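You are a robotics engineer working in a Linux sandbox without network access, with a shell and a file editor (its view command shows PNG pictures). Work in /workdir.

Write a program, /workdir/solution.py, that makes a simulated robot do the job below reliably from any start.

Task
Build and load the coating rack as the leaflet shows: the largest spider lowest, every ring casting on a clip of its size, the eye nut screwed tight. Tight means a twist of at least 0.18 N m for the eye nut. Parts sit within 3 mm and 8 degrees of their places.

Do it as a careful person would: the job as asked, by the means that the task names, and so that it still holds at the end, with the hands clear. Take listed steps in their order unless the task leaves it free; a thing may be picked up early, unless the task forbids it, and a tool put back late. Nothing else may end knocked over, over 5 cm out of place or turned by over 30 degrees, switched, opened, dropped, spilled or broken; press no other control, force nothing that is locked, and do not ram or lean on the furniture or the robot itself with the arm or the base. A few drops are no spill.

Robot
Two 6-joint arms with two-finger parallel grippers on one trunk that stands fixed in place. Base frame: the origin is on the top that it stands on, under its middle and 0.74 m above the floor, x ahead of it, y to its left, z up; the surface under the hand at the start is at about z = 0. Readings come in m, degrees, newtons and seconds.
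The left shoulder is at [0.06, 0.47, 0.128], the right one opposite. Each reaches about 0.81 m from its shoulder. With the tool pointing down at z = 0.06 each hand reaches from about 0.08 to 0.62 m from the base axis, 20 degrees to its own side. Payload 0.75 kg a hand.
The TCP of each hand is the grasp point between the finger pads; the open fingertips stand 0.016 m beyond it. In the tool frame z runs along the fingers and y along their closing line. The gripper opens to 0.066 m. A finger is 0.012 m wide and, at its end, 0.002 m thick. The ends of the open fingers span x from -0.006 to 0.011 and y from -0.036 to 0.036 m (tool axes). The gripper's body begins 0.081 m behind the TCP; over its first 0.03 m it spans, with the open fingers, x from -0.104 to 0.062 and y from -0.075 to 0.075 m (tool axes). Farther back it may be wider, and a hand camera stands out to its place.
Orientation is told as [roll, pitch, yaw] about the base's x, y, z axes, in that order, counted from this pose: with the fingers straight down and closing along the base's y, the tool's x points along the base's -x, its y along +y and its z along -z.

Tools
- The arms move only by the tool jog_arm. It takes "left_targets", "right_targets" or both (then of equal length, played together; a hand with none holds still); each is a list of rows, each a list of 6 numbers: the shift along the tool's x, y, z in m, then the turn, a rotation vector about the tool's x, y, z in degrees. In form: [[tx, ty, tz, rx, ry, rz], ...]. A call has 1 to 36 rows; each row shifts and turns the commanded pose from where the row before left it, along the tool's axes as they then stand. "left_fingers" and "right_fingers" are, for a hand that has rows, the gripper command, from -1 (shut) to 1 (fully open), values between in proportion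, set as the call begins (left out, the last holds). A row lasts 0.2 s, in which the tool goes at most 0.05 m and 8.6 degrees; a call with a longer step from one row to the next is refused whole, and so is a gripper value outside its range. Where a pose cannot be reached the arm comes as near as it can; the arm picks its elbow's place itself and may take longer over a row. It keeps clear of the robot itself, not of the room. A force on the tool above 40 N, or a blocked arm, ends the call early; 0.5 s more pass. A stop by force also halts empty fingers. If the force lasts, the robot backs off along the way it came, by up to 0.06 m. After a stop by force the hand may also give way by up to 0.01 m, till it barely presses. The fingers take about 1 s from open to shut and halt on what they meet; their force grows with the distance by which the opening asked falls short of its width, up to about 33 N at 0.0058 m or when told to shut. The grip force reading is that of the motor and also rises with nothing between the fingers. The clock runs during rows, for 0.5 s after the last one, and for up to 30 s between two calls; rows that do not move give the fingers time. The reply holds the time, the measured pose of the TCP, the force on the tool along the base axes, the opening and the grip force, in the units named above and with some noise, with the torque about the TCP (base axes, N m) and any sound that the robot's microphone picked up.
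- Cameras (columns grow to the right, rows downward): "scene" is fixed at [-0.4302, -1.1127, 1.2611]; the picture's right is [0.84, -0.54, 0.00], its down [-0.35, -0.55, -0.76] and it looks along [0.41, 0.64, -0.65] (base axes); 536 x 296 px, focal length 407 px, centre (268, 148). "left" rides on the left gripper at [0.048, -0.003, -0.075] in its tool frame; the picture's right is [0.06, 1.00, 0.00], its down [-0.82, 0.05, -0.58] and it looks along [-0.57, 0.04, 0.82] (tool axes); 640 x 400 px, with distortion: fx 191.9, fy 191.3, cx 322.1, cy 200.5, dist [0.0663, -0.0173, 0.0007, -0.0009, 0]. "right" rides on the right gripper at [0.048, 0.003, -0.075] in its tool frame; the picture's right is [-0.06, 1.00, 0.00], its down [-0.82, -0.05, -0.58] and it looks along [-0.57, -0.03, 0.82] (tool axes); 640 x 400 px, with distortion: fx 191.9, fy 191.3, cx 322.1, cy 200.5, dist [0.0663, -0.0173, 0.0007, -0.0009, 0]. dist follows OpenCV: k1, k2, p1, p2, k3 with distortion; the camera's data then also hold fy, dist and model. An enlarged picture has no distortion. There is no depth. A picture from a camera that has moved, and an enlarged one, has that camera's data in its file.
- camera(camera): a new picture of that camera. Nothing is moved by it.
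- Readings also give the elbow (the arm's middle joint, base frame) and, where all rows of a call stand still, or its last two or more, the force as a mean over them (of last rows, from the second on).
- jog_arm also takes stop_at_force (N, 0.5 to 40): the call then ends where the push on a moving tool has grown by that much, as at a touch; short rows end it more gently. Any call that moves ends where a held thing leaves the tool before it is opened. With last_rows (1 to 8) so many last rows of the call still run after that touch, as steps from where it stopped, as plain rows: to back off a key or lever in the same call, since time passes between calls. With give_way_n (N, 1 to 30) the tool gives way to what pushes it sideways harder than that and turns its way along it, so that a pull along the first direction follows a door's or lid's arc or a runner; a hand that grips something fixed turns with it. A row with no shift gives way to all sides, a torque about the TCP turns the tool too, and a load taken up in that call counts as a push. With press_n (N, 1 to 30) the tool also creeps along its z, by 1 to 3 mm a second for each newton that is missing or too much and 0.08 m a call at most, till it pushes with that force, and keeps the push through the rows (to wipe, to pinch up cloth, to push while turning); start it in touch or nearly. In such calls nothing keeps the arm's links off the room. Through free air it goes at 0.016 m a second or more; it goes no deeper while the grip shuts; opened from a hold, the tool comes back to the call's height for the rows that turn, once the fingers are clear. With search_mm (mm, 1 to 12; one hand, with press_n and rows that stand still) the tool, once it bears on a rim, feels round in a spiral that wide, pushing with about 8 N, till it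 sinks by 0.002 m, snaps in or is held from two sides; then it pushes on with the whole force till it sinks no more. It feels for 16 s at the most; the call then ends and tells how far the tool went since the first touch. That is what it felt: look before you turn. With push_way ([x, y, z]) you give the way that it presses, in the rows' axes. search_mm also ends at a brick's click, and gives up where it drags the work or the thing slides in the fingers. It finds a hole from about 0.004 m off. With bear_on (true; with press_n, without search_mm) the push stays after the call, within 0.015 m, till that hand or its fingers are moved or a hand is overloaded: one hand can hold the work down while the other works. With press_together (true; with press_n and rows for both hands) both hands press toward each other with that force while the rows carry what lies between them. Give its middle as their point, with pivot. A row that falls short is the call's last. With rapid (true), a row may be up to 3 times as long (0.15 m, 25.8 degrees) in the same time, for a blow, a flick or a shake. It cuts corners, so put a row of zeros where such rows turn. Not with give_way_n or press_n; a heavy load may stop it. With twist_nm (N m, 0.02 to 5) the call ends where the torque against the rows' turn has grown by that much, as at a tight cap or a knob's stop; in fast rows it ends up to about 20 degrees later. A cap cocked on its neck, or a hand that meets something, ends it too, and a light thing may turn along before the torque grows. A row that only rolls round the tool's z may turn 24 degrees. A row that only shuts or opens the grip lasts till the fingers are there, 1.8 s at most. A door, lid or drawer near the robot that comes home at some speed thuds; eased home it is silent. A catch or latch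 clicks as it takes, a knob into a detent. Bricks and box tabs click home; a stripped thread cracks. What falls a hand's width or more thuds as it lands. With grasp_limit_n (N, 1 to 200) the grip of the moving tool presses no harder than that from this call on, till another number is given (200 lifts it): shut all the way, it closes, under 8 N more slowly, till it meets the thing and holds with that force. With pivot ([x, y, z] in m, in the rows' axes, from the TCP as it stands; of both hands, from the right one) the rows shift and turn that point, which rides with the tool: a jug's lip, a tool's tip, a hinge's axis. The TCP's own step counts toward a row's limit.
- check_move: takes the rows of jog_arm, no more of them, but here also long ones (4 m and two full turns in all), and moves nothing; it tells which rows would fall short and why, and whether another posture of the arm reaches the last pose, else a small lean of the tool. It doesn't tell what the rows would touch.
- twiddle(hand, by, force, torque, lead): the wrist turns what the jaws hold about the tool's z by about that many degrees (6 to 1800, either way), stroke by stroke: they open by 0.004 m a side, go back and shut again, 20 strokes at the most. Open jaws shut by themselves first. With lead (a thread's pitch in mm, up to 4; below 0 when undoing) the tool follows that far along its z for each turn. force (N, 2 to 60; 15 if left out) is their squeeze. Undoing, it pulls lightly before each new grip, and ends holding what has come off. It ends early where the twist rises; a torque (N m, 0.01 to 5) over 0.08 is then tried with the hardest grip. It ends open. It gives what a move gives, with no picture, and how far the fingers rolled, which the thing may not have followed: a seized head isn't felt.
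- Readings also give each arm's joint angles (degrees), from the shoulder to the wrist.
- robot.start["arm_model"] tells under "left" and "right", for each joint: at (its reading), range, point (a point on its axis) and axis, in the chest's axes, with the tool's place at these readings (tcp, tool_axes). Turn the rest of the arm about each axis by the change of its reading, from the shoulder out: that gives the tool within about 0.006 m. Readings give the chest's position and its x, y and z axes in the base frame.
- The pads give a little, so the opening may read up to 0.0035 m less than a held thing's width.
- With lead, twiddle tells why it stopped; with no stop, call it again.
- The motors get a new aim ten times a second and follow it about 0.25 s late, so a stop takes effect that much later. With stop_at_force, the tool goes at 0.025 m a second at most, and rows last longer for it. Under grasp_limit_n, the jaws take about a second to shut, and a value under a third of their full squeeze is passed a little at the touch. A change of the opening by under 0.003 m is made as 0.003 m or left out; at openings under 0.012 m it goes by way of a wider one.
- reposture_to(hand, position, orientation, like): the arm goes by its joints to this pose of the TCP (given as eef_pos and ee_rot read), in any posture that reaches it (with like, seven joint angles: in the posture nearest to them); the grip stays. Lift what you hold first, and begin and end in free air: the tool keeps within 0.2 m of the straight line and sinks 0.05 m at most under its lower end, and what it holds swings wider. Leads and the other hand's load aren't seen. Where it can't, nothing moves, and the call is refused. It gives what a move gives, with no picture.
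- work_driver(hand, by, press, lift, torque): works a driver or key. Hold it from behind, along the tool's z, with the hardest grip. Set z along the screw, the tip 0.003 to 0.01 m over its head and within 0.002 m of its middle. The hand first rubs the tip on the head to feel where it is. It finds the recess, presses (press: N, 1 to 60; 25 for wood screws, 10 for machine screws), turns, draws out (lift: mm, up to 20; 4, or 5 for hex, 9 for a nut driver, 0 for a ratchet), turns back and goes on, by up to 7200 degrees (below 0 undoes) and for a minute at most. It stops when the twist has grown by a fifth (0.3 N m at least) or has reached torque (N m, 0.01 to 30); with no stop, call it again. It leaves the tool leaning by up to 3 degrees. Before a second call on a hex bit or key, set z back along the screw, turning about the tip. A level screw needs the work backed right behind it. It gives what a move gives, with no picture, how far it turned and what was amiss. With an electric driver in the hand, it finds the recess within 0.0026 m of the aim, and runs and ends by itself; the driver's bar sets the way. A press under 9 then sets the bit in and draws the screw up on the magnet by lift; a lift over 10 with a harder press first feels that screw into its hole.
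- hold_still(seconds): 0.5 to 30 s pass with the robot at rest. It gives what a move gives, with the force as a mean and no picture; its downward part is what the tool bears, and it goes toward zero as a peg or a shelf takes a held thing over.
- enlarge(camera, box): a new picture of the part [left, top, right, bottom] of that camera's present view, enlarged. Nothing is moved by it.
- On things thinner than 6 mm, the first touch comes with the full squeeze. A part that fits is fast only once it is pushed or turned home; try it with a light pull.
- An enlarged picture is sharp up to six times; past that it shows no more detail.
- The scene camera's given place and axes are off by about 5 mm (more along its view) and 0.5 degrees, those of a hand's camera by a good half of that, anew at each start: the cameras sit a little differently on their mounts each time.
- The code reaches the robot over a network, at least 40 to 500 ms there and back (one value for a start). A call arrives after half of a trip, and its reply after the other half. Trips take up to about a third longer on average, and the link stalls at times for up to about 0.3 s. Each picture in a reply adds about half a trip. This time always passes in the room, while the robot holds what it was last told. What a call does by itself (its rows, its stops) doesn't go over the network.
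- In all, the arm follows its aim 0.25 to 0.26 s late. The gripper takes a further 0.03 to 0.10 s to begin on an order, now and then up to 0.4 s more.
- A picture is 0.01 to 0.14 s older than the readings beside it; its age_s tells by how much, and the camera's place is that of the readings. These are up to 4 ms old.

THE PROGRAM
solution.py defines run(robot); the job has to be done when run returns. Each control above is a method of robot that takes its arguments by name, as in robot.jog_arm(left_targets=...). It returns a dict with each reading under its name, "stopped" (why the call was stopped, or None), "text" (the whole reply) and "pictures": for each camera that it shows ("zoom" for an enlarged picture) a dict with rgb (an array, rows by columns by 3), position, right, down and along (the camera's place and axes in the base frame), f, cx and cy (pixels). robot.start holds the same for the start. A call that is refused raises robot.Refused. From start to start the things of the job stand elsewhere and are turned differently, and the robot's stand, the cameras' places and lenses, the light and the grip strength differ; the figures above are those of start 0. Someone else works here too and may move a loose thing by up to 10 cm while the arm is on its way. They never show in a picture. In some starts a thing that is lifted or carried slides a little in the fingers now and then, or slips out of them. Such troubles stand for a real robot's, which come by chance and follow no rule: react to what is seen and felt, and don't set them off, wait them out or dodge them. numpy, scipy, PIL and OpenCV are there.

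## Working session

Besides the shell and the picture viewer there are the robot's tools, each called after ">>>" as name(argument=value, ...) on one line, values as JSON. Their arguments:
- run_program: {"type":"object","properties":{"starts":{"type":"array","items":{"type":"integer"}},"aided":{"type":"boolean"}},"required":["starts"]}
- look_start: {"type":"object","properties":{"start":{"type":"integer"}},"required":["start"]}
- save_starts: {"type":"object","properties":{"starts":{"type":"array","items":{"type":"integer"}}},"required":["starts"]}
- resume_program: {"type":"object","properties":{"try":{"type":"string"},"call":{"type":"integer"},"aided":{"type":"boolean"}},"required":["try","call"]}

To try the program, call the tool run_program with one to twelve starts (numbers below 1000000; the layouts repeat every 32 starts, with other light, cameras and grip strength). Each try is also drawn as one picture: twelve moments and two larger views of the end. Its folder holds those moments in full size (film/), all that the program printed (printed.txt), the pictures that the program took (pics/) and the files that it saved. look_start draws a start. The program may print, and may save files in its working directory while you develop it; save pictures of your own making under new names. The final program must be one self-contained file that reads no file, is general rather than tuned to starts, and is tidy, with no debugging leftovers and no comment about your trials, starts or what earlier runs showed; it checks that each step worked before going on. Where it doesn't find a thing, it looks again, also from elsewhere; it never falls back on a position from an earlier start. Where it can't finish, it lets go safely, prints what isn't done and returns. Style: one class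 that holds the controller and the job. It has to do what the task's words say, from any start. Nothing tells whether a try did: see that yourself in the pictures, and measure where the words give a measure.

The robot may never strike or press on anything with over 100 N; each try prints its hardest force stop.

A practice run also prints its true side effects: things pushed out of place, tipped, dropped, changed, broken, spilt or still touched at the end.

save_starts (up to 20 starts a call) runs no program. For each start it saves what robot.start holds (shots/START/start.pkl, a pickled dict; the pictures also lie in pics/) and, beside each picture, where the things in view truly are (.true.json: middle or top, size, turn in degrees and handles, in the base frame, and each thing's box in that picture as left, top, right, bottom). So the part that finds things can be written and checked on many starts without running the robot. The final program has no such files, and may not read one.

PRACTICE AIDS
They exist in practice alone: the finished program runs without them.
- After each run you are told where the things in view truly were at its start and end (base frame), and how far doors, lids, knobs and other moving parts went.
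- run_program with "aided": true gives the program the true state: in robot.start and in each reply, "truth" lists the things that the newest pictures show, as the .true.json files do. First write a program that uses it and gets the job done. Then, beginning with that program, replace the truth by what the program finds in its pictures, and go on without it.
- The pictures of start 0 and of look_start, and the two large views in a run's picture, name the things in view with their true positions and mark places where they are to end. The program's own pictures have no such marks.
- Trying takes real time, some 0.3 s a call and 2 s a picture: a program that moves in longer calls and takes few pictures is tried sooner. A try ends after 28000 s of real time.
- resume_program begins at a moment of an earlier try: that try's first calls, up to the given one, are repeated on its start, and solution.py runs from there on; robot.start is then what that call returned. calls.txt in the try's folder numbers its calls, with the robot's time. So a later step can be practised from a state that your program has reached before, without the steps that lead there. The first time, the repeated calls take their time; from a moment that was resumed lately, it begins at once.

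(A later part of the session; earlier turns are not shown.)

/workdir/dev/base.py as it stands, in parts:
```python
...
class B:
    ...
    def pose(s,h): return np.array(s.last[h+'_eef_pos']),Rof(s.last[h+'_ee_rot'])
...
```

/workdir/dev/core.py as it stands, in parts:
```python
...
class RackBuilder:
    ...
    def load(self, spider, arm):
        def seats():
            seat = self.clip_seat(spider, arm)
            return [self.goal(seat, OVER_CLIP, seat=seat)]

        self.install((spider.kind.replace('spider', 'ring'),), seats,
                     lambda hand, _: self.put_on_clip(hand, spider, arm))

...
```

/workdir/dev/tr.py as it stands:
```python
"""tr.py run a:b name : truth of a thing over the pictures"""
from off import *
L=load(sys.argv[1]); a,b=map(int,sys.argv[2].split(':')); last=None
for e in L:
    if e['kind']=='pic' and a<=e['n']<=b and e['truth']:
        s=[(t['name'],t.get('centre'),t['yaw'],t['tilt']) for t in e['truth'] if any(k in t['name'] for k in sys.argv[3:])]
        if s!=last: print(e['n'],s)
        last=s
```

>>> run_program(starts=[200,201,202,203,204,205,206,207,208,209,210,211], aided=true)

```text
start 200: the program ran to its end; ended at 1596 s after 848 calls; force stops 0; side effects: none; picture: runs/055_start200/film.png
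truly, at the start (base frame, m): spacer middle [0.579, -0.157, 0.008], turned -27.0 degrees; large spider middle [0.285, -0.075, 0.01], turned -45.0 degrees; large ring casting middle [0.217, 0.588, 0.023], turned 0.0 degrees; large ring casting middle [0.218, 0.522, 0.023], turned 0.0 degrees; large ring casting middle [0.218, 0.456, 0.023], turned 0.0 degrees; large ring casting middle [0.218, 0.39, 0.023], turned 0.0 degrees; spacer middle [0.333, -0.424, 0.008], turned -164.0 degrees; medium spider middle [0.23, -0.271, 0.01], turned -49.0 degrees; medium ring casting middle [0.295, 0.588, 0.023], turned 0.0 degrees; medium ring casting middle [0.296, 0.522, 0.023], turned 0.0 degrees; medium ring casting middle [0.296, 0.456, 0.023], turned 0.0 degrees; medium ring casting middle [0.296, 0.39, 0.023], turned 0.0 degrees; spacer middle [0.479, -0.312, 0.008], turned -78.0 degrees; small spider middle [0.445, -0.055, 0.01], turned -45.0 degrees; small ring casting middle [0.363, 0.588, 0.023], turned 0.0 degrees; small ring casting middle [0.364, 0.522, 0.023], turned 0.0 degrees
truly, at the end (base frame, m): spacer middle [0.309, 0.16, 0.098], turned 90.0 degrees; large spider middle [0.31, 0.16, 0.044], turned -1.0 degrees; large ring casting middle [0.385, 0.161, 0.039], turned -1.0 degrees; large ring casting middle [0.309, 0.235, 0.039], turned 89.0 degrees; large ring casting middle [0.235, 0.159, 0.039], turned 179.0 degrees; large ring casting middle [0.31, 0.085, 0.039], turned -91.0 degrees; spacer middle [0.31, 0.161, 0.062], turned -116.0 degrees; medium spider middle [0.31, 0.16, 0.08], turned -138.0 degrees; medium ring casting middle [0.352, 0.115, 0.075], turned -48.0 degrees; medium ring casting middle [0.355, 0.203, 0.075], turned 42.0 degrees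; medium ring casting middle [0.265, 0.118, 0.075], turned -138.0 degrees; medium ring casting middle [0.267, 0.206, 0.075], turned 132.0 degrees; spacer middle [0.31, 0.16, 0.026], turned -31.0 degrees; small spider middle [0.309, 0.16, 0.116], turned -4.0 degrees; small ring casting middle [0.311, 0.21, 0.111], turned 85.0 degrees; small ring casting middle [0.259, 0.162, 0.111], turned 177.0 degrees
S> S  [143 unseen spacer]
LS LR LR LR LR S>   # 266 jog_arm STOPPED stopped in row 24 (right hand): the held thing left the tool; the commanded pose is now the measured one []
Trying again: the right arm was stopped on its way.
 [266 put away]
S MS> MS MR MR MR MR S> S SS SR SR SR SR C> Trying again: the collar is not where it was.
 [600 put away]
C> C LN> N ||||||20 21 24 28 32 30 33 31 base 0.03
  # 843 ["rm can: row 1 (row 1: the arm can't take that pose from this posture; short by 0.0 m and 3.0 degrees)"]
The rack is built and loaded, its eye nut tight.
cpu 110 calls 848

start 201: the program ran to its end; ended at 1676 s after 752 calls; force stops 0; side effects: none; picture: runs/055_start201/film.png
truly, at the start (base frame, m): spacer middle [0.487, -0.295, 0.008], turned -115.0 degrees; large spider middle [0.285, -0.175, 0.01], turned -45.0 degrees; large ring casting middle [0.303, 0.463, 0.023], turned -18.0 degrees; large ring casting middle [0.282, 0.401, 0.023], turned -18.0 degrees; large ring casting middle [0.262, 0.338, 0.023], turned -18.0 degrees; large ring casting middle [0.241, 0.275, 0.023], turned -18.0 degrees; spacer middle [0.395, -0.333, 0.008], turned -90.0 degrees; medium spider middle [0.245, -0.368, 0.01], turned -42.0 degrees; medium ring casting middle [0.377, 0.439, 0.023], turned -18.0 degrees; medium ring casting middle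 [0.356, 0.376, 0.023], turned -18.0 degrees; medium ring casting middle [0.336, 0.314, 0.023], turned -18.0 degrees; medium ring casting middle [0.315, 0.251, 0.023], turned -18.0 degrees; spacer middle [0.366, -0.526, 0.008], turned 66.0 degrees; small spider middle [0.445, -0.155, 0.01], turned -45.0 degrees; small ring casting middle [0.441, 0.418, 0.023], turned -18.0 degrees; small ring casting middle [0.421, 0.355, 0.023], turned -18.0 degrees
truly, at the end (base frame, m): spacer middle [0.31, 0.06, 0.098], turned -23.0 degrees; large spider middle [0.31, 0.06, 0.044], turned -90.0 degrees; large ring casting middle [0.385, 0.061, 0.039], turned -1.0 degrees; large ring casting middle [0.309, 0.135, 0.039], turned 90.0 degrees; large ring casting middle [0.235, 0.059, 0.039], turned 180.0 degrees; large ring casting middle [0.312, -0.016, 0.039], turned -91.0 degrees; medium spider middle [0.31, 0.06, 0.08], turned 136.0 degrees; medium ring casting middle [0.269, 0.014, 0.075], turned -134.0 degrees; medium ring casting middle [0.356, 0.019, 0.075], turned -43.0 degrees; medium ring casting middle [0.351, 0.106, 0.075], turned 47.0 degrees; medium ring casting middle [0.264, 0.102, 0.075], turned 135.0 degrees; spacer middle [0.309, 0.059, 0.026], turned 152.0 degrees; small spider middle [0.31, 0.06, 0.116], turned 0.0 degrees; small ring casting middle [0.361, 0.062, 0.111], turned -1.0 degrees; small ring casting middle [0.311, 0.01, 0.111], turned -90.0 degrees; small ring casting middle [0.309, 0.11, 0.111], turned 90.0 degrees
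99 aside:collar S   # 137 jog_arm STOPPED stopped in row 5 (right hand): the held thing left the tool; the commanded pose is now the measured one []
Trying again: the right arm was stopped on its way.
 [137 put away]
S LS LR LR LR LR S MS MR MR MR MR S SS SR SR SR SR C LN> N Trying again: the eye nut is not on its stud.
Looking again: no hand can bring the nut from where it was seen.
Looking again: no hand can bring the nut from where it was seen.
Looking again: no hand can bring the nut from where it was seen.
Looking again: no hand can bring the nut from where it was seen.
Looking again: no hand can bring the nut from where it was seen.
Looking again: no hand can bring the nut from where it was seen.
Looking again: no hand can bring the nut from where it was seen.
Looking again: no hand can bring the nut from where it was seen.
Looking again: no hand can bring the nut from where it was seen.
Looking again: no hand can bring the nut from where it was seen.
Looking again: no hand can bring the nut from where it was seen.
Looking again: no hand can bring the nut from where it was seen.
Looking again: no hand can bring the nut from where it was seen.
Looking again: no hand can bring the nut from where it was seen.
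Trying again: the nut would not go to its place.
Looking again: no hand can bring the nut from where it was seen.
Looking again: no hand can bring the nut from where it was seen.
Looking again: no hand can bring the nut from where it was seen.
Looking again: no hand can bring the nut from where it was seen.
Looking again: no hand can bring the nut from where it was seen.
Looking again: no hand can bring the nut from where it was seen.
Looking again: no hand can bring the nut from where it was seen.
Looking again: no hand can bring the nut from where it was seen.
Looking again: no hand can bring the nut from where it was seen.
Looking again: no hand can bring the nut from where it was seen.
Looking again: no hand can bring the nut from where it was seen.
Looking again: no hand can bring the nut from where it was seen.
Looking again: no hand can bring the nut from where it was seen.
Looking again: no hand can bring the nut from where it was seen.
Stopping: the nut would not go to its place.
Not done: eye nut not tight.
cpu 150 calls 752

start 202: the program ran to its end; ended at 1425 s after 800 calls; force stops 0; side effects: none; picture: runs/055_start202/film.png
truly, at the start (base frame, m): spacer middle [0.49, -0.451, 0.008], turned 92.0 degrees; large spider middle [0.285, -0.175, 0.01], turned -45.0 degrees; large ring casting middle [0.225, 0.464, 0.023], turned 10.0 degrees; large ring casting middle [0.237, 0.399, 0.023], turned 10.0 degrees; large ring casting middle [0.249, 0.334, 0.023], turned 10.0 degrees; large ring casting middle [0.261, 0.269, 0.023], turned 10.0 degrees; spacer middle [0.462, -0.401, 0.008], turned -29.0 degrees; medium spider middle [0.268, -0.351, 0.01], turned -47.0 degrees; medium ring casting middle [0.302, 0.478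, 0.023], turned 10.0 degrees; medium ring casting middle [0.314, 0.413, 0.023], turned 10.0 degrees; medium ring casting middle [0.325, 0.348, 0.023], turned 10.0 degrees; medium ring casting middle [0.337, 0.283, 0.023], turned 10.0 degrees; spacer middle [0.41, -0.362, 0.008], turned -97.0 degrees; small spider middle [0.445, -0.155, 0.01], turned -45.0 degrees; small ring casting middle [0.369, 0.49, 0.023], turned 10.0 degrees; small ring casting middle [0.38, 0.425, 0.023], turned 10.0 degrees
truly, at the end (base frame, m): spacer middle [0.308, 0.064, 0.026], turned 69.0 degrees; large spider middle [0.307, 0.064, 0.044], turned -93.0 degrees; large ring casting middle [0.309, 0.139, 0.039], turned 87.0 degrees; large ring casting middle [0.232, 0.066, 0.039], turned 177.0 degrees; large ring casting middle [0.306, -0.011, 0.039], turned -92.0 degrees; large ring casting middle [0.383, 0.063, 0.039], turned -3.0 degrees; spacer middle [0.307, 0.065, 0.062], turned -96.0 degrees; medium spider middle [0.307, 0.064, 0.08], turned 131.0 degrees; medium ring casting middle [0.261, 0.022, 0.075], turned -140.0 degrees; medium ring casting middle [0.349, 0.019, 0.075], turned -49.0 degrees; medium ring casting middle [0.353, 0.107, 0.075], turned 40.0 degrees; medium ring casting middle [0.265, 0.11, 0.075], turned 130.0 degrees; spacer middle [0.307, 0.064, 0.098], turned -16.0 degrees; small spider middle [0.307, 0.065, 0.116], turned -4.0 degrees; small ring casting middle [0.257, 0.067, 0.111], turned 174.0 degrees; small ring casting middle [0.309, 0.114, 0.111], turned 85.0 degrees
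S LS LR LR LR LR S MS MR MR MR MR S SS SR SR SR SR C LN> LN> N |||||||24 24 26 31 30 34 33 11 base 0.03
The rack is built and loaded, its eye nut tight.
cpu 80 calls 800

start 203: the program ran to its end; ended at 1655 s after 785 calls; force stops 0; side effects: none; picture: runs/055_start203/film.png
truly, at the start (base frame, m): spacer middle [0.427, -0.327, 0.008], turned -91.0 degrees; large spider middle [0.285, -0.225, 0.01], turned -45.0 degrees; large ring casting middle [0.255, 0.439, 0.023], turned -10.0 degrees; large ring casting middle [0.243, 0.374, 0.023], turned -10.0 degrees; large ring casting middle [0.232, 0.309, 0.023], turned -10.0 degrees; large ring casting middle [0.221, 0.244, 0.023], turned -10.0 degrees; spacer middle [0.395, -0.383, 0.008], turned -90.0 degrees; medium spider middle [0.27, -0.395, 0.01], turned -45.0 degrees; medium ring casting middle [0.332, 0.426, 0.023], turned -10.0 degrees; medium ring casting middle [0.32, 0.361, 0.023], turned -10.0 degrees; medium ring casting middle [0.309, 0.296, 0.023], turned -10.0 degrees; medium ring casting middle [0.298, 0.231, 0.023], turned -10.0 degrees; spacer middle [0.422, -0.55, 0.008], turned 75.0 degrees; small spider middle [0.445, -0.205, 0.01], turned -45.0 degrees; small ring casting middle [0.399, 0.414, 0.023], turned -10.0 degrees; small ring casting middle [0.387, 0.349, 0.023], turned -10.0 degrees
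truly, at the end (base frame, m): spacer middle [0.308, 0.015, 0.062], turned 119.0 degrees; large spider middle [0.308, 0.014, 0.044], turned -91.0 degrees; large ring casting middle [0.308, 0.089, 0.039], turned 88.0 degrees; large ring casting middle [0.233, 0.015, 0.039], turned 178.0 degrees; large ring casting middle [0.308, -0.06, 0.039], turned -91.0 degrees; large ring casting middle [0.383, 0.015, 0.039], turned -1.0 degrees; spacer middle [0.308, 0.014, 0.098], turned 117.0 degrees; medium spider middle [0.308, 0.014, 0.08], turned -138.0 degrees; medium ring casting middle [0.353, 0.057, 0.075], turned 42.0 degrees; medium ring casting middle [0.266, 0.059, 0.075], turned 132.0 degrees; medium ring casting middle [0.351, -0.031, 0.075], turned -49.0 degrees; medium ring casting middle [0.263, -0.028, 0.075], turned -138.0 degrees; spacer middle [0.308, 0.014, 0.026], turned 130.0 degrees; small spider middle [0.308, 0.014, 0.116], turned 86.0 degrees; small ring casting middle [0.258, 0.016, 0.111], turned 176.0 degrees; small ring casting middle [0.358, 0.012, 0.111], turned -4.0 degrees
S LS LR  [170 find rack]
LR LR LR> LR S MS MR MR MR MR S SS SR SR SR SR C LN> N ||||||27 23 30 25 28 31 38 32 base 0.04
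The rack is built and loaded, its eye nut tight.
cpu 65 calls 785

start 204: the program ran to its end; ended at 1837 s after 880 calls; force stops 0; side effects: none; picture: runs/055_start204/film.png
truly, at the start (base frame, m): spacer middle [0.483, -0.335, 0.008], turned -179.0 degrees; large spider middle [0.285, -0.075, 0.01], turned -45.0 degrees; large ring casting middle [0.217, 0.54, 0.023], turned -6.0 degrees; large ring casting middle [0.21, 0.474, 0.023], turned -6.0 degrees; large ring casting middle [0.202, 0.408, 0.023], turned -6.0 degrees; large ring casting middle [0.195, 0.343, 0.023], turned -6.0 degrees; spacer middle [0.398, -0.355, 0.008], turned 67.0 degrees; medium spider middle [0.241, -0.275, 0.01], turned -47.0 degrees; medium ring casting middle [0.294, 0.531, 0.023], turned -6.0 degrees; medium ring casting middle [0.287, 0.465, 0.023], turned -6.0 degrees; medium ring casting middle [0.28, 0.4, 0.023], turned -6.0 degrees; medium ring casting middle [0.273, 0.334, 0.023], turned -6.0 degrees; spacer middle [0.666, -0.122, 0.008], turned -152.0 degrees; small spider middle [0.437, -0.055, 0.01], turned -43.0 degrees; small ring casting middle [0.362, 0.523, 0.023], turned -6.0 degrees; small ring casting middle [0.355, 0.458, 0.023], turned -6.0 degrees
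truly, at the end (base frame, m): spacer middle [0.31, 0.159, 0.062], turned -95.0 degrees; large spider middle [0.31, 0.16, 0.044], turned -2.0 degrees; large ring casting middle [0.386, 0.159, 0.039], turned -2.0 degrees; large ring casting middle [0.311, 0.234, 0.039], turned 88.0 degrees; large ring casting middle [0.235, 0.16, 0.039], turned 178.0 degrees; large ring casting middle [0.31, 0.084, 0.039], turned -92.0 degrees; spacer middle [0.31, 0.16, 0.026], turned 140.0 degrees; medium spider middle [0.31, 0.16, 0.08], turned -48.0 degrees; medium ring casting middle [0.352, 0.115, 0.075], turned -49.0 degrees; medium ring casting middle [0.356, 0.202, 0.075], turned 42.0 degrees; medium ring casting middle [0.265, 0.117, 0.075], turned -138.0 degrees; medium ring casting middle [0.267, 0.206, 0.075], turned 132.0 degrees; spacer middle [0.31, 0.161, 0.098], turned -123.0 degrees; small spider middle [0.31, 0.16, 0.116], turned -94.0 degrees; small ring casting middle [0.308, 0.109, 0.111], turned -95.0 degrees; small ring casting middle [0.361, 0.157, 0.111], turned -5.0 degrees
S> S LS LR LR LR LR S> S MS> MS MR MR MR MR S> S SS SR SR SR SR C> C LN> N |||||||22 23 25 28 32 34 36 30 base 0.04
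The rack is built and loaded, its eye nut tight.
cpu 116 calls 880

start 205: the program ran to its end; ended at 1744 s after 910 calls; force stops 0; side effects: none; picture: runs/055_start205/film.png
truly, at the start (base frame, m): spacer middle [0.438, -0.159, 0.008], turned -161.0 degrees; large spider middle [0.276, -0.374, 0.01], turned -49.0 degrees; large ring casting middle [0.199, 0.3, 0.023], turned -21.0 degrees; large ring casting middle [0.175, 0.239, 0.023], turned -21.0 degrees; large ring casting middle [0.151, 0.178, 0.023], turned -21.0 degrees; large ring casting middle [0.127, 0.116, 0.023], turned -21.0 degrees; spacer middle [0.457, -0.537, 0.008], turned 35.0 degrees; medium spider middle [0.276, -0.572, 0.01], turned -44.0 degrees; medium ring casting middle [0.272, 0.272, 0.023], turned -21.0 degrees; medium ring casting middle [0.248, 0.21, 0.023], turned -21.0 degrees; medium ring casting middle [0.223, 0.149, 0.023], turned -21.0 degrees; medium ring casting middle [0.199, 0.087, 0.023], turned -21.0 degrees; spacer middle [0.462, -0.713, 0.008], turned -23.0 degrees; small spider middle [0.445, -0.355, 0.01], turned -45.0 degrees; small ring casting middle [0.335, 0.247, 0.023], turned -21.0 degrees; small ring casting middle [0.311, 0.185, 0.023], turned -21.0 degrees
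truly, at the end (base frame, m): spacer middle [0.31, -0.139, 0.098], turned -9.0 degrees; large spider middle [0.31, -0.139, 0.044], turned 89.0 degrees; large ring casting middle [0.31, -0.064, 0.039], turned 88.0 degrees; large ring casting middle [0.385, -0.14, 0.039], turned -1.0 degrees; large ring casting middle [0.31, -0.215, 0.039], turned -92.0 degrees; large ring casting middle [0.235, -0.139, 0.039], turned 178.0 degrees; spacer middle [0.311, -0.138, 0.062], turned -59.0 degrees; medium spider middle [0.31, -0.139, 0.08], turned 132.0 degrees; medium ring casting middle [0.267, -0.094, 0.075], turned 132.0 degrees; medium ring casting middle [0.353, -0.183, 0.075], turned -48.0 degrees; medium ring casting middle [0.355, -0.095, 0.075], turned 42.0 degrees; medium ring casting middle [0.266, -0.181, 0.075], turned -138.0 degrees; spacer middle [0.311, -0.139, 0.026], turned 62.0 degrees; small spider middle [0.31, -0.139, 0.116], turned 177.0 degrees; small ring casting middle [0.308, -0.189, 0.111], turned -94.0 degrees; small ring casting middle [0.36, -0.14, 0.111], turned -4.0 degrees
S LS LR LR> LR LR> LR LR S MS MR MR MR> MR MR> MR S Trying again: the spacer is not where it was.
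 [486 put away]
S SS SR SR> SR SR> SR SR C LN> N ||||||24 24 26 33 35 37 40 31 base 0.04
The rack is built and loaded, its eye nut tight.
cpu 107 calls 910

start 206: the program ran to its end; ended at 1731 s after 903 calls; force stops 0; side effects: none; picture: runs/055_start206/film.png
truly, at the start (base frame, m): spacer middle [0.463, 0.008, 0.008], turned 53.0 degrees; large spider middle [0.269, -0.273, 0.01], turned -38.0 degrees; large ring casting middle [0.211, 0.313, 0.023], turned -8.0 degrees; large ring casting middle [0.202, 0.248, 0.023], turned -8.0 degrees; large ring casting middle [0.193, 0.182, 0.023], turned -8.0 degrees; large ring casting middle [0.184, 0.117, 0.023], turned -8.0 degrees; spacer middle [0.457, -0.439, 0.008], turned 134.0 degrees; medium spider middle [0.252, -0.564, 0.01], turned 167.0 degrees; medium ring casting middle [0.288, 0.302, 0.023], turned -8.0 degrees; medium ring casting middle [0.279, 0.237, 0.023], turned -8.0 degrees; medium ring casting middle [0.27, 0.171, 0.023], turned -8.0 degrees; medium ring casting middle [0.261, 0.106, 0.023], turned -8.0 degrees; spacer middle [0.401, -0.459, 0.008], turned -20.0 degrees; small spider middle [0.445, -0.255, 0.01], turned -45.0 degrees; small ring casting middle [0.356, 0.293, 0.023], turned -8.0 degrees; small ring casting middle [0.347, 0.227, 0.023], turned -8.0 degrees
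truly, at the end (base frame, m): spacer middle [0.31, -0.041, 0.098], turned 104.0 degrees; large spider middle [0.309, -0.042, 0.044], turned 178.0 degrees; large ring casting middle [0.31, 0.033, 0.039], turned 88.0 degrees; large ring casting middle [0.385, -0.042, 0.039], turned -2.0 degrees; large ring casting middle [0.309, -0.116, 0.039], turned -93.0 degrees; large ring casting middle [0.235, -0.041, 0.039], turned 177.0 degrees; spacer middle [0.31, -0.042, 0.026], turned 8.0 degrees; medium spider middle [0.31, -0.041, 0.08], turned 131.0 degrees; medium ring casting middle [0.355, 0.001, 0.075], turned 41.0 degrees; medium ring casting middle [0.264, -0.083, 0.075], turned -138.0 degrees; medium ring casting middle [0.267, 0.004, 0.075], turned 131.0 degrees; medium ring casting middle [0.352, -0.087, 0.075], turned -48.0 degrees; spacer middle [0.31, -0.042, 0.062], turned 98.0 degrees; small spider middle [0.31, -0.042, 0.116], turned 83.0 degrees; small ring casting middle [0.26, -0.037, 0.111], turned 174.0 degrees; small ring casting middle [0.314, 0.008, 0.111], turned 83.0 degrees
97 aside:small ring S LS LR LR> LR LR> LR LR S MS MR> MR MR MR MR> MR S SS SR SR SR SR C LN> LN> N ||||||14 15 19 16 18 26 24 14 base 0.03
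 [885 rack [-0.4 -0.7  0.   0.   0.  -3.1]]
|29 33 35 31 34 base 0.03
The rack is built and loaded, its eye nut tight.
cpu 113 calls 903

start 207: the program ran to its end; ended at 1550 s after 862 calls; force stops 0; side effects: none; picture: runs/055_start207/film.png
truly, at the start (base frame, m): spacer middle [0.413, 0.031, 0.008], turned -108.0 degrees; large spider middle [0.285, -0.225, 0.01], turned -45.0 degrees; large ring casting middle [0.261, 0.365, 0.023], turned 0.0 degrees; large ring casting middle [0.261, 0.299, 0.023], turned 0.0 degrees; large ring casting middle [0.261, 0.233, 0.023], turned 0.0 degrees; large ring casting middle [0.261, 0.167, 0.023], turned 0.0 degrees; spacer middle [0.586, -0.204, 0.008], turned 163.0 degrees; medium spider middle [0.245, -0.441, 0.01], turned -47.0 degrees; medium ring casting middle [0.339, 0.365, 0.023], turned 0.0 degrees; medium ring casting middle [0.339, 0.299, 0.023], turned 0.0 degrees; medium ring casting middle [0.339, 0.233, 0.023], turned 0.0 degrees; medium ring casting middle [0.339, 0.167, 0.023], turned 0.0 degrees; spacer middle [0.478, -0.404, 0.008], turned 159.0 degrees; small spider middle [0.445, -0.205, 0.01], turned -45.0 degrees; small ring casting middle [0.407, 0.365, 0.023], turned 0.0 degrees; small ring casting middle [0.407, 0.299, 0.023], turned 0.0 degrees
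truly, at the end (base frame, m): spacer middle [0.308, 0.016, 0.062], turned -34.0 degrees; large spider middle [0.307, 0.016, 0.044], turned -95.0 degrees; large ring casting middle [0.312, 0.09, 0.039], turned 85.0 degrees; large ring casting middle [0.232, 0.02, 0.039], turned 175.0 degrees; large ring casting middle [0.303, -0.059, 0.039], turned -95.0 degrees; large ring casting middle [0.382, 0.011, 0.039], turned -5.0 degrees; spacer middle [0.307, 0.015, 0.098], turned -145.0 degrees; medium spider middle [0.307, 0.016, 0.08], turned -141.0 degrees; medium ring casting middle [0.354, 0.056, 0.075], turned 39.0 degrees; medium ring casting middle [0.267, 0.062, 0.075], turned 129.0 degrees; medium ring casting middle [0.347, -0.031, 0.075], turned -50.0 degrees; medium ring casting middle [0.261, -0.025, 0.075], turned -141.0 degrees; spacer middle [0.308, 0.015, 0.026], turned 162.0 degrees; small spider middle [0.307, 0.016, 0.116], turned 82.0 degrees; small ring casting middle [0.257, 0.021, 0.111], turned 172.0 degrees; small ring casting middle [0.357, 0.011, 0.111], turned -8.0 degrees
S 129 aside:spacer LS LR LR LR LR> LR S MS MR MR MR MR S SS SR SR SR SR C LN> LN> N |||||||21 23 26 33 29 30 35 16 base 0.03
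The rack is built and loaded, its eye nut tight.
cpu 100 calls 862

start 208: the program ran to its end; ended at 1790 s after 868 calls; force stops 0; side effects: none; picture: runs/055_start208/film.png
truly, at the start (base frame, m): spacer middle [0.392, -0.182, 0.008], turned -115.0 degrees; large spider middle [0.285, -0.075, 0.01], turned -45.0 degrees; large ring casting middle [0.295, 0.566, 0.023], turned -29.0 degrees; large ring casting middle [0.263, 0.508, 0.023], turned -29.0 degrees; large ring casting middle [0.231, 0.45, 0.023], turned -29.0 degrees; large ring casting middle [0.2, 0.392, 0.023], turned -29.0 degrees; spacer middle [0.438, -0.263, 0.008], turned -29.0 degrees; medium spider middle [0.212, -0.261, 0.01], turned -68.0 degrees; medium ring casting middle [0.363, 0.528, 0.023], turned -29.0 degrees; medium ring casting middle [0.331, 0.47, 0.023], turned -29.0 degrees; medium ring casting middle [0.3, 0.412, 0.023], turned -29.0 degrees; medium ring casting middle [0.268, 0.354, 0.023], turned -29.0 degrees; spacer middle [0.391, -0.289, 0.008], turned -122.0 degrees; small spider middle [0.445, -0.055, 0.01], turned -45.0 degrees; small ring casting middle [0.423, 0.495, 0.023], turned -29.0 degrees; small ring casting middle [0.391, 0.437, 0.023], turned -29.0 degrees
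truly, at the end (base frame, m): spacer middle [0.31, 0.161, 0.098], turned 73.0 degrees; large spider middle [0.31, 0.16, 0.044], turned -1.0 degrees; large ring casting middle [0.385, 0.161, 0.039], turned -1.0 degrees; large ring casting middle [0.31, 0.235, 0.039], turned 89.0 degrees; large ring casting middle [0.236, 0.16, 0.039], turned 179.0 degrees; large ring casting middle [0.31, 0.085, 0.039], turned -91.0 degrees; spacer middle [0.311, 0.161, 0.026], turned -68.0 degrees; medium spider middle [0.31, 0.16, 0.08], turned -47.0 degrees; medium ring casting middle [0.355, 0.204, 0.075], turned 42.0 degrees; medium ring casting middle [0.267, 0.205, 0.075], turned 132.0 degrees; medium ring casting middle [0.266, 0.117, 0.075], turned -137.0 degrees; medium ring casting middle [0.354, 0.116, 0.075], turned -47.0 degrees; spacer middle [0.31, 0.161, 0.062], turned 166.0 degrees; small spider middle [0.31, 0.16, 0.116], turned -4.0 degrees; small ring casting middle [0.361, 0.159, 0.111], turned -3.0 degrees; small ring casting middle [0.313, 0.21, 0.111], turned 86.0 degrees
S> S LS LR LR LR LR S> S MS> Trying again: the medium spider is not where it was.
 [308 put away]
MS> MS MR MR MR MR S> S SS SR SR SR SR C> C LN> LN> N ||||||20 17 20 20 27 27 31 22 base 0.03
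|35 38 41 45 43 base 0.03
The rack is built and loaded, its eye nut tight.
cpu 142 calls 868

start 209: the program ran to its end; ended at 1635 s after 778 calls; force stops 0; side effects: none; picture: runs/055_start209/film.png
truly, at the start (base frame, m): spacer middle [0.396, -0.203, 0.008], turned -88.0 degrees; large spider middle [0.285, -0.075, 0.01], turned -45.0 degrees; large ring casting middle [0.219, 0.543, 0.023], turned 4.0 degrees; large ring casting middle [0.223, 0.477, 0.023], turned 4.0 degrees; large ring casting middle [0.228, 0.411, 0.023], turned 4.0 degrees; large ring casting middle [0.232, 0.346, 0.023], turned 4.0 degrees; spacer middle [0.481, -0.283, 0.008], turned 175.0 degrees; medium spider middle [0.24, -0.272, 0.01], turned -49.0 degrees; medium ring casting middle [0.297, 0.548, 0.023], turned 4.0 degrees; medium ring casting middle [0.301, 0.482, 0.023], turned 4.0 degrees; medium ring casting middle [0.305, 0.416, 0.023], turned 4.0 degrees; medium ring casting middle [0.31, 0.35, 0.023], turned 4.0 degrees; spacer middle [0.404, -0.365, 0.008], turned -109.0 degrees; small spider middle [0.445, -0.055, 0.01], turned -45.0 degrees; small ring casting middle [0.365, 0.552, 0.023], turned 4.0 degrees; small ring casting middle [0.369, 0.486, 0.023], turned 4.0 degrees
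truly, at the end (base frame, m): spacer middle [0.311, 0.159, 0.062], turned 31.0 degrees; large spider middle [0.311, 0.159, 0.044], turned -1.0 degrees; large ring casting middle [0.386, 0.16, 0.039], turned -2.0 degrees; large ring casting middle [0.311, 0.234, 0.039], turned 89.0 degrees; large ring casting middle [0.236, 0.159, 0.039], turned 179.0 degrees; large ring casting middle [0.312, 0.084, 0.039], turned -91.0 degrees; spacer middle [0.311, 0.159, 0.098], turned 173.0 degrees; medium spider middle [0.311, 0.159, 0.08], turned -138.0 degrees; medium ring casting middle [0.355, 0.114, 0.075], turned -48.0 degrees; medium ring casting middle [0.356, 0.202, 0.075], turned 42.0 degrees; medium ring casting middle [0.266, 0.115, 0.075], turned -138.0 degrees; medium ring casting middle [0.269, 0.204, 0.075], turned 132.0 degrees; spacer middle [0.311, 0.159, 0.026], turned -119.0 degrees; small spider middle [0.311, 0.159, 0.116], turned -4.0 degrees; small ring casting middle [0.261, 0.161, 0.111], turned 175.0 degrees; small ring casting middle [0.309, 0.109, 0.111], turned -94.0 degrees
S LS LR LR LR LR S MS> MS MR MR MR MR S SS SR SR SR SR C  [552 find rack]
LN> N ||||||14 16 16 21 21 16 27 15 base 0.04
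|29 30 33 34 31 base 0.04
The rack is built and loaded, its eye nut tight.
cpu 83 calls 778

start 210: the program ran to its end; ended at 1567 s after 747 calls; force stops 0; side effects: none; picture: runs/055_start210/film.png
truly, at the start (base frame, m): spacer middle [0.47, -0.293, 0.008], turned -123.0 degrees; large spider middle [0.233, -0.182, 0.01], turned -43.0 degrees; large ring casting middle [0.308, 0.516, 0.023], turned -26.0 degrees; large ring casting middle [0.279, 0.457, 0.023], turned -26.0 degrees; large ring casting middle [0.25, 0.397, 0.023], turned -26.0 degrees; large ring casting middle [0.221, 0.338, 0.023], turned -26.0 degrees; spacer middle [0.399, -0.302, 0.008], turned -108.0 degrees; medium spider middle [0.27, -0.345, 0.01], turned -45.0 degrees; medium ring casting middle [0.378, 0.481, 0.023], turned -26.0 degrees; medium ring casting middle [0.349, 0.422, 0.023], turned -26.0 degrees; medium ring casting middle [0.32, 0.363, 0.023], turned -26.0 degrees; medium ring casting middle [0.291, 0.304, 0.023], turned -26.0 degrees; spacer middle [0.421, -0.414, 0.008], turned -96.0 degrees; small spider middle [0.445, -0.155, 0.01], turned -45.0 degrees; small ring casting middle [0.439, 0.451, 0.023], turned -26.0 degrees; small ring casting middle [0.41, 0.392, 0.023], turned -26.0 degrees
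truly, at the end (base frame, m): spacer middle [0.308, 0.063, 0.062], turned -33.0 degrees; large spider middle [0.308, 0.063, 0.044], turned 178.0 degrees; large ring casting middle [0.233, 0.064, 0.039], turned 177.0 degrees; large ring casting middle [0.306, -0.013, 0.039], turned -93.0 degrees; large ring casting middle [0.383, 0.061, 0.039], turned -2.0 degrees; large ring casting middle [0.309, 0.137, 0.039], turned 87.0 degrees; spacer middle [0.308, 0.063, 0.026], turned -22.0 degrees; medium spider middle [0.308, 0.062, 0.08], turned 130.0 degrees; medium ring casting middle [0.267, 0.108, 0.075], turned 130.0 degrees; medium ring casting middle [0.261, 0.021, 0.075], turned -141.0 degrees; medium ring casting middle [0.349, 0.016, 0.075], turned -49.0 degrees; medium ring casting middle [0.355, 0.103, 0.075], turned 40.0 degrees; spacer middle [0.308, 0.063, 0.098], turned -154.0 degrees; small spider middle [0.308, 0.062, 0.116], turned -5.0 degrees; small ring casting middle [0.358, 0.059, 0.111], turned -6.0 degrees; small ring casting middle [0.312, 0.112, 0.111], turned 85.0 degrees
S LS LR LR LR LR S MS  [295 grip [-2.9  1.3  4.   1.4 -0.2 -1.3]]
MR MR MR MR S SS SR SR SR SR C N ||||||21 22 26 28 32 30 30 9 base 0.04
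The rack is built and loaded, its eye nut tight.
cpu 37 calls 747

start 211: the program ran to its end; ended at 1591 s after 817 calls; force stops 0; side effects: none; picture: runs/055_start211/film.png
truly, at the start (base frame, m): spacer middle [0.386, -0.349, 0.008], turned 72.0 degrees; large spider middle [0.285, -0.075, 0.01], turned -45.0 degrees; large ring casting middle [0.223, 0.542, 0.023], turned 23.0 degrees; large ring casting middle [0.249, 0.482, 0.023], turned 23.0 degrees; large ring casting middle [0.274, 0.421, 0.023], turned 23.0 degrees; large ring casting middle [0.299, 0.36, 0.023], turned 23.0 degrees; spacer middle [0.597, -0.136, 0.008], turned -64.0 degrees; medium spider middle [0.142, -0.259, 0.01], turned -74.0 degrees; medium ring casting middle [0.295, 0.572, 0.023], turned 23.0 degrees; medium ring casting middle [0.321, 0.511, 0.023], turned 23.0 degrees; medium ring casting middle [0.346, 0.45, 0.023], turned 23.0 degrees; medium ring casting middle [0.371, 0.389, 0.023], turned 23.0 degrees; spacer middle [0.379, -0.259, 0.008], turned -119.0 degrees; small spider middle [0.445, -0.055, 0.01], turned -45.0 degrees; small ring casting middle [0.358, 0.598, 0.023], turned 23.0 degrees; small ring casting middle [0.384, 0.537, 0.023], turned 23.0 degrees
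truly, at the end (base frame, m): spacer middle [0.309, 0.161, 0.026], turned -32.0 degrees; large spider middle [0.309, 0.16, 0.044], turned -2.0 degrees; large ring casting middle [0.383, 0.159, 0.039], turned -2.0 degrees; large ring casting middle [0.309, 0.235, 0.039], turned 88.0 degrees; large ring casting middle [0.234, 0.16, 0.039], turned 178.0 degrees; large ring casting middle [0.308, 0.085, 0.039], turned -91.0 degrees; spacer middle [0.308, 0.16, 0.098], turned 79.0 degrees; medium spider middle [0.309, 0.16, 0.08], turned -139.0 degrees; medium ring casting middle [0.35, 0.114, 0.075], turned -49.0 degrees; medium ring casting middle [0.354, 0.202, 0.075], turned 41.0 degrees; medium ring casting middle [0.262, 0.118, 0.075], turned -139.0 degrees; medium ring casting middle [0.267, 0.206, 0.075], turned 131.0 degrees; spacer middle [0.309, 0.16, 0.062], turned 167.0 degrees; small spider middle [0.308, 0.16, 0.116], turned -95.0 degrees; small ring casting middle [0.359, 0.157, 0.111], turned -5.0 degrees; small ring casting middle [0.311, 0.21, 0.111], turned 84.0 degrees
103 aside:collar S> S LS LR LR LR LR S> S MS> MS MR MR MR MR S> S SS SR SR SR SR C N> N |||||||16 19 20 27 27 28 28 17 base 0.03
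The rack is built and loaded, its eye nut tight.
cpu 109 calls 817
```

```bash
cd /workdir/dev; python - <<'EOF'
from off import *
L=load('055_start201')
pl=[e for e in L if e['kind']=='note' and e['what']=='plan'][-3:]
for e in pl: print(e['n'],e['thing'],e['hand'],round(e['cost'],1),round(e['tilt']),np.round(e['at'][:3,3],3),np.round(e['goal'].pose[:3,3],3))
n0=pl[-2]['n']
print([e['n'] for e in L if e['kind']=='pic' and n0<=e['n']<n0+90])
EOF
python tr.py 055_start201 560:760 nut collar | cut -c1-200 | head -30; cat c.py | head -20
```

```text
575 collar left 1.2 9 [0.18 0.19 0.  ] [0.31 0.06 0.13]
601 lying nut right 12.1 48 [ 0.44 -0.36  0.01] [ 0.39 -0.45  0.  ]
623 nut right 1.7 18 [ 0.39 -0.45 -0.  ] [0.31 0.06 0.14]
[601, 605, 607, 626, 629, 635, 648, 652, 659, 660, 662, 663, 665, 666, 668, 669, 671, 672, 674, 675, 677, 678, 680, 681, 683, 684, 686, 687, 689, 690]
563 []
"""c.py run a:b : the calls"""
from off import *
L=load(sys.argv[1]); a,b=map(int,sys.argv[2].split(':'))
for e in L:
    if not a<=e['n']<=b: continue
    if e['kind']=='call':
        h='left' if 'left_targets' in e['kw'] or e['kw'].get('hand')=='left' else 'right'; r=e['r']
        print(e['n'],e['name'][:3],h[0],len(e['kw'].get(h+'_targets',[])),{k:v for k,v in e['kw'].items() if 'targets' not in k and e['name']=='jog_arm'} or '','t%.0f'%r['time_s'],(np.array(r[h+'_eef_pos'])*1e3).round(1),r[h+'_ee_rot'],'F',r[h+'_wrist_force'],'T',r[h+'_torque'],'w',r[h+'_gripper_width'],r[h+'_finger_force'],(r['stopped'] or '')[:70])
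    if e['kind']=='fit': print('    ',e['n'],e['what'],'%.2f'%e['share'],e['count'],'moved',tw(inv(e['before'])@e['pose']).round(1))
    if e['kind']=='settle': print('     settle',e['calls'],e['ok'],e['err'].round(1))
```

```bash
cd /workdir/dev; python c.py 055_start201 620:658 | cut -c1-190; python mv.py 3 .8 055_start201:607,626,629,635,648,652,659,660,663
```

```text
620 jog r 7  t1368 [ 397.2 -444.9   45.2] [-1.9, 48.1, 102.8] F [0.6, 0.4, 1.1] T [-0.03, 0.04, -0.04] w 0.035 33.6 
     settle 0 True [-1.2 -0.6  0.2 -0.1 -0.2 -0.1]
621 jog r 5  t1370 [ 396.4 -445.1   37.8] [-2.0, 48.1, 102.7] F [0.4, 0.6, 0.3] T [-0.04, 0.04, -0.04] w 0.035 33.1 
622 jog r 2 {'right_fingers': 0.5272727272727271} t1372 [ 396.3 -446.1   37.4] [-2.0, 48.3, 102.8] F [0.9, 0.3, 0.7] T [-0.02, 0.01, -0.1] w 0.0501 0.1 
623 jog r 7  t1374 [ 395.9 -444.8   70.5] [-1.5, 47.9, 103.3] F [0.3, 0.2, -1.6] T [0.04, -0.04, 0.06] w 0.0501 0.1 
624 jog r 2 {'right_fingers': 0.09090909090909105} t1376 [ 396.2 -444.    71.1] [-2.1, 47.9, 102.6] F [0.9, 0.5, -1.4] T [0.06, 0.02, -0.01] w 0.0362 0.1 
625 jog r 26  t1382 [ 403.9 -451.5   50.6] [-0.8, 18.2, 13.8] F [-0.5, -0.1, 1.2] T [-0.07, 0.07, 0.0] w 0.0362 0.0 
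     626 nut 0.96 44 moved [ 1.1  4.3  0.  -0.   0.  -0.1]
627 jog r 6  t1385 [ 402.1 -445.1   27.3] [-0.8, 18.2, 13.7] F [1.2, 0.0, 1.4] T [-0.04, 0.1, 0.0] w 0.0362 0.1 
628 rep r 0  t1386 [ 403. -446.   28.] [-0.7, 18.2, 13.4] F [-0.2, 0.1, 0.3] T [-0.03, 0.08, -0.02] w 0.0362 0.1 
     settle 1 True [-0.5  0.7  0.1 -0.1 -0.1  0.1]
     629 nut 0.93 41 moved [ 0.4 -0.6  0.  -0.  -0.  -3.2]
630 jog r 6  t1388 [ 402.8 -447.7   16.2] [-0.8, 18.2, 10.2] F [1.5, -0.4, 8.1] T [0.09, 0.08, 0.01] w 0.0362 0.1 
     settle 0 True [ 0.4  0.1  0.   0.  -0.   0.1]
631 jog r 2 {'right_fingers': -1.0} t1390 [ 403.  -451.4   16. ] [-0.7, 18.1, 9.7] F [1.7, -1.6, 8.5] T [-0.07, 0.02, 0.04] w 0.0206 32.7 
632 jog r 7  t1393 [ 403.1 -451.4   50.6] [-0.8, 17.8, 9.6] F [-0.1, 0.1, -1.7] T [-0.04, -0.08, 0.05] w 0.0206 32.9 
633 jog r 36  t1401 [ 421.6 -107.4  210. ] [-2.5, 9.2, 143.6] F [-3.7, -4.0, -3.1] T [0.02, 0.05, -0.01] w 0.0206 33.3 
634 jog r 19  t1406 [301.5  55.8 175.4] [0.5, 17.9, -151.8] F [2.2, 3.0, 0.1] T [-0.07, -0.01, 0.0] w 0.0206 33.6 
     635 small spider 0.66 41 moved [-1.5  0.5 -0.1 -0.3  0.3  0.2]
636 jog r 5  t1408 [300.   56.3 168.5] [0.6, 17.9, -151.8] F [2.3, 6.2, 0.5] T [-0.05, 0.04, 0.0] w 0.0206 32.9 
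637 rep r 0  t1410 [302.1  57.8 168.9] [0.0, 18.4, -152.3] F [-1.1, -1.0, -0.4] T [-0.11, 0.06, 0.0] w 0.0206 32.5 
638 rep r 0  t1411 [298.4  58.8 168.6] [0.1, 18.2, -152.1] F [1.7, 3.5, 1.2] T [-0.04, 0.03, -0.02] w 0.0206 32.7 
639 rep r 0  t1412 [302.3  56.7 168.4] [0.2, 18.2, -152.1] F [1.8, 4.4, 0.2] T [0.06, 0.02, 0.03] w 0.0206 33.0 
     settle 3 True [ 0.3  0.5  0.3  0.1  0.  -0.1]
640 jog r 5  t1414 [300.5  56.5 162.3] [0.3, 18.3, -152.1] F [2.1, 4.4, 2.3] T [-0.05, 0.06, -0.03] w 0.0206 32.9 
641 jog r 2 {'right_fingers': 0.09090909090909105} t1416 [300.5  56.5 162.4] [0.3, 18.4, -152.0] F [0.0, -0.1, 0.2] T [0.02, 0.02, -0.02] w 0.0355 0.0 
642 jog r 8  t1418 [298.7  57.2 208.3] [0.2, 18.0, -151.9] F [-2.3, -4.5, -1.7] T [0.07, -0.02, 0.02] w 0.0355 0.0 
643 jog r 36  t1427 [ 330.2 -415.1  294. ] [-3.2, -0.9, 38.7] F [1.8, 0.1, 2.2] T [0.0, -0.07, 0.01] w 0.0355 0.1 
644 jog r 13  t1430 [ 256.2 -470.6  271.7] [-0.6, 0.3, -0.9] F [0.1, -0.3, 0.0] T [0.04, -0.1, 0.0] w 0.0355 0.1 
645 jog l 2 {'left_fingers': 1.0} t1432 [252.3 468.4 270.7] [-1.2, -1.1, 1.8] F [0.5, -0.2, 0.5] T [-0.05, -0.02, -0.03] w 0.0659 0.0 
646 jog l 36  t1440 [306.   57.7 185.4] [1.2, -1.1, -148.6] F [-2.7, 2.3, -2.2] T [-0.08, -0.01, 0.03] w 0.0659 0.0 
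647 jog l 3  t1442 [306.2  57.6 185.6] [1.2, -1.1, -148.6] F [-1.8, 1.7, -0.4] T [-0.05, -0.01, 0.04] w 0.0659 0.0 
     648 small spider 0.80 86 moved [ 1.  -0.2 -0.9  0.2 -0.  -0.2]
649 jog l 5  t1444 [309.9  58.5 181. ] [0.7, -1.1, -148.2] F [-1.4, 1.5, 0.2] T [0.08, 0.02, 0.0] w 0.0659 0.2 
650 jog l 19  t1449 [309.1  56.9 181. ] [-1.1, -1.0, -58.3] F [1.1, -3.0, 1.6] T [0.06, 0.06, 0.01] w 0.0659 0.2 
651 jog l 19  t1454 [309.   57.3 182.1] [-1.0, 1.0, 31.3] F [0.9, -3.0, 0.6] T [0.07, 0.02, 0.0] w 0.0659 0.1 
     652 small spider 0.81 86 moved [ 1.   0.4 -0.9 -0.  -0.  -0.3]
653 rep l 0  t1456 [309.3  58.5 180.6] [-0.8, 1.2, 31.6] F [0.8, -3.0, 1.1] T [0.03, 0.05, -0.01] w 0.0659 0.0 
654 rep l 0  t1457 [309.3  57.7 182.9] [-1.0, 1.2, 31.6] F [-1.7, 1.8, -0.8] T [-0.04, -0.06, -0.01] w 0.0659 0.1 
655 rep l 0  t1458 [309.2  57.8 182.7] [-0.9, 1.2, 31.6] F [0.3, 0.9, -0.5] T [-0.08, -0.04, 0.01] w 0.0659 0.1 
     settle 3 True [ 0.  -0.3 -1.   0.   0.1 -0.2]
656 jog l 2 {'left_fingers': -1.0} t1460 [309.   58.  182.8] [-0.9, 1.2, 31.6] F [-0.5, 0.2, 0.6] T [-0.04, -0.03, 0.01] w 0.0 26.2 
657 jog l 2 {'left_fingers': 1.0} t1462 [309.3  58.5 181.5] [-0.8, 1.1, 31.6] F [1.1, -2.8, 1.2] T [0.06, 0.05, -0.05] w 0.0659 0.1 
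658 jog l 13  t1466 [265.9 101.4 328.3] [-13.3, -3.7, 0.3] F [0.9, -0.9, 0.6] T [0.0, -0.05, 0.0] w 0.0659 0.1 
```

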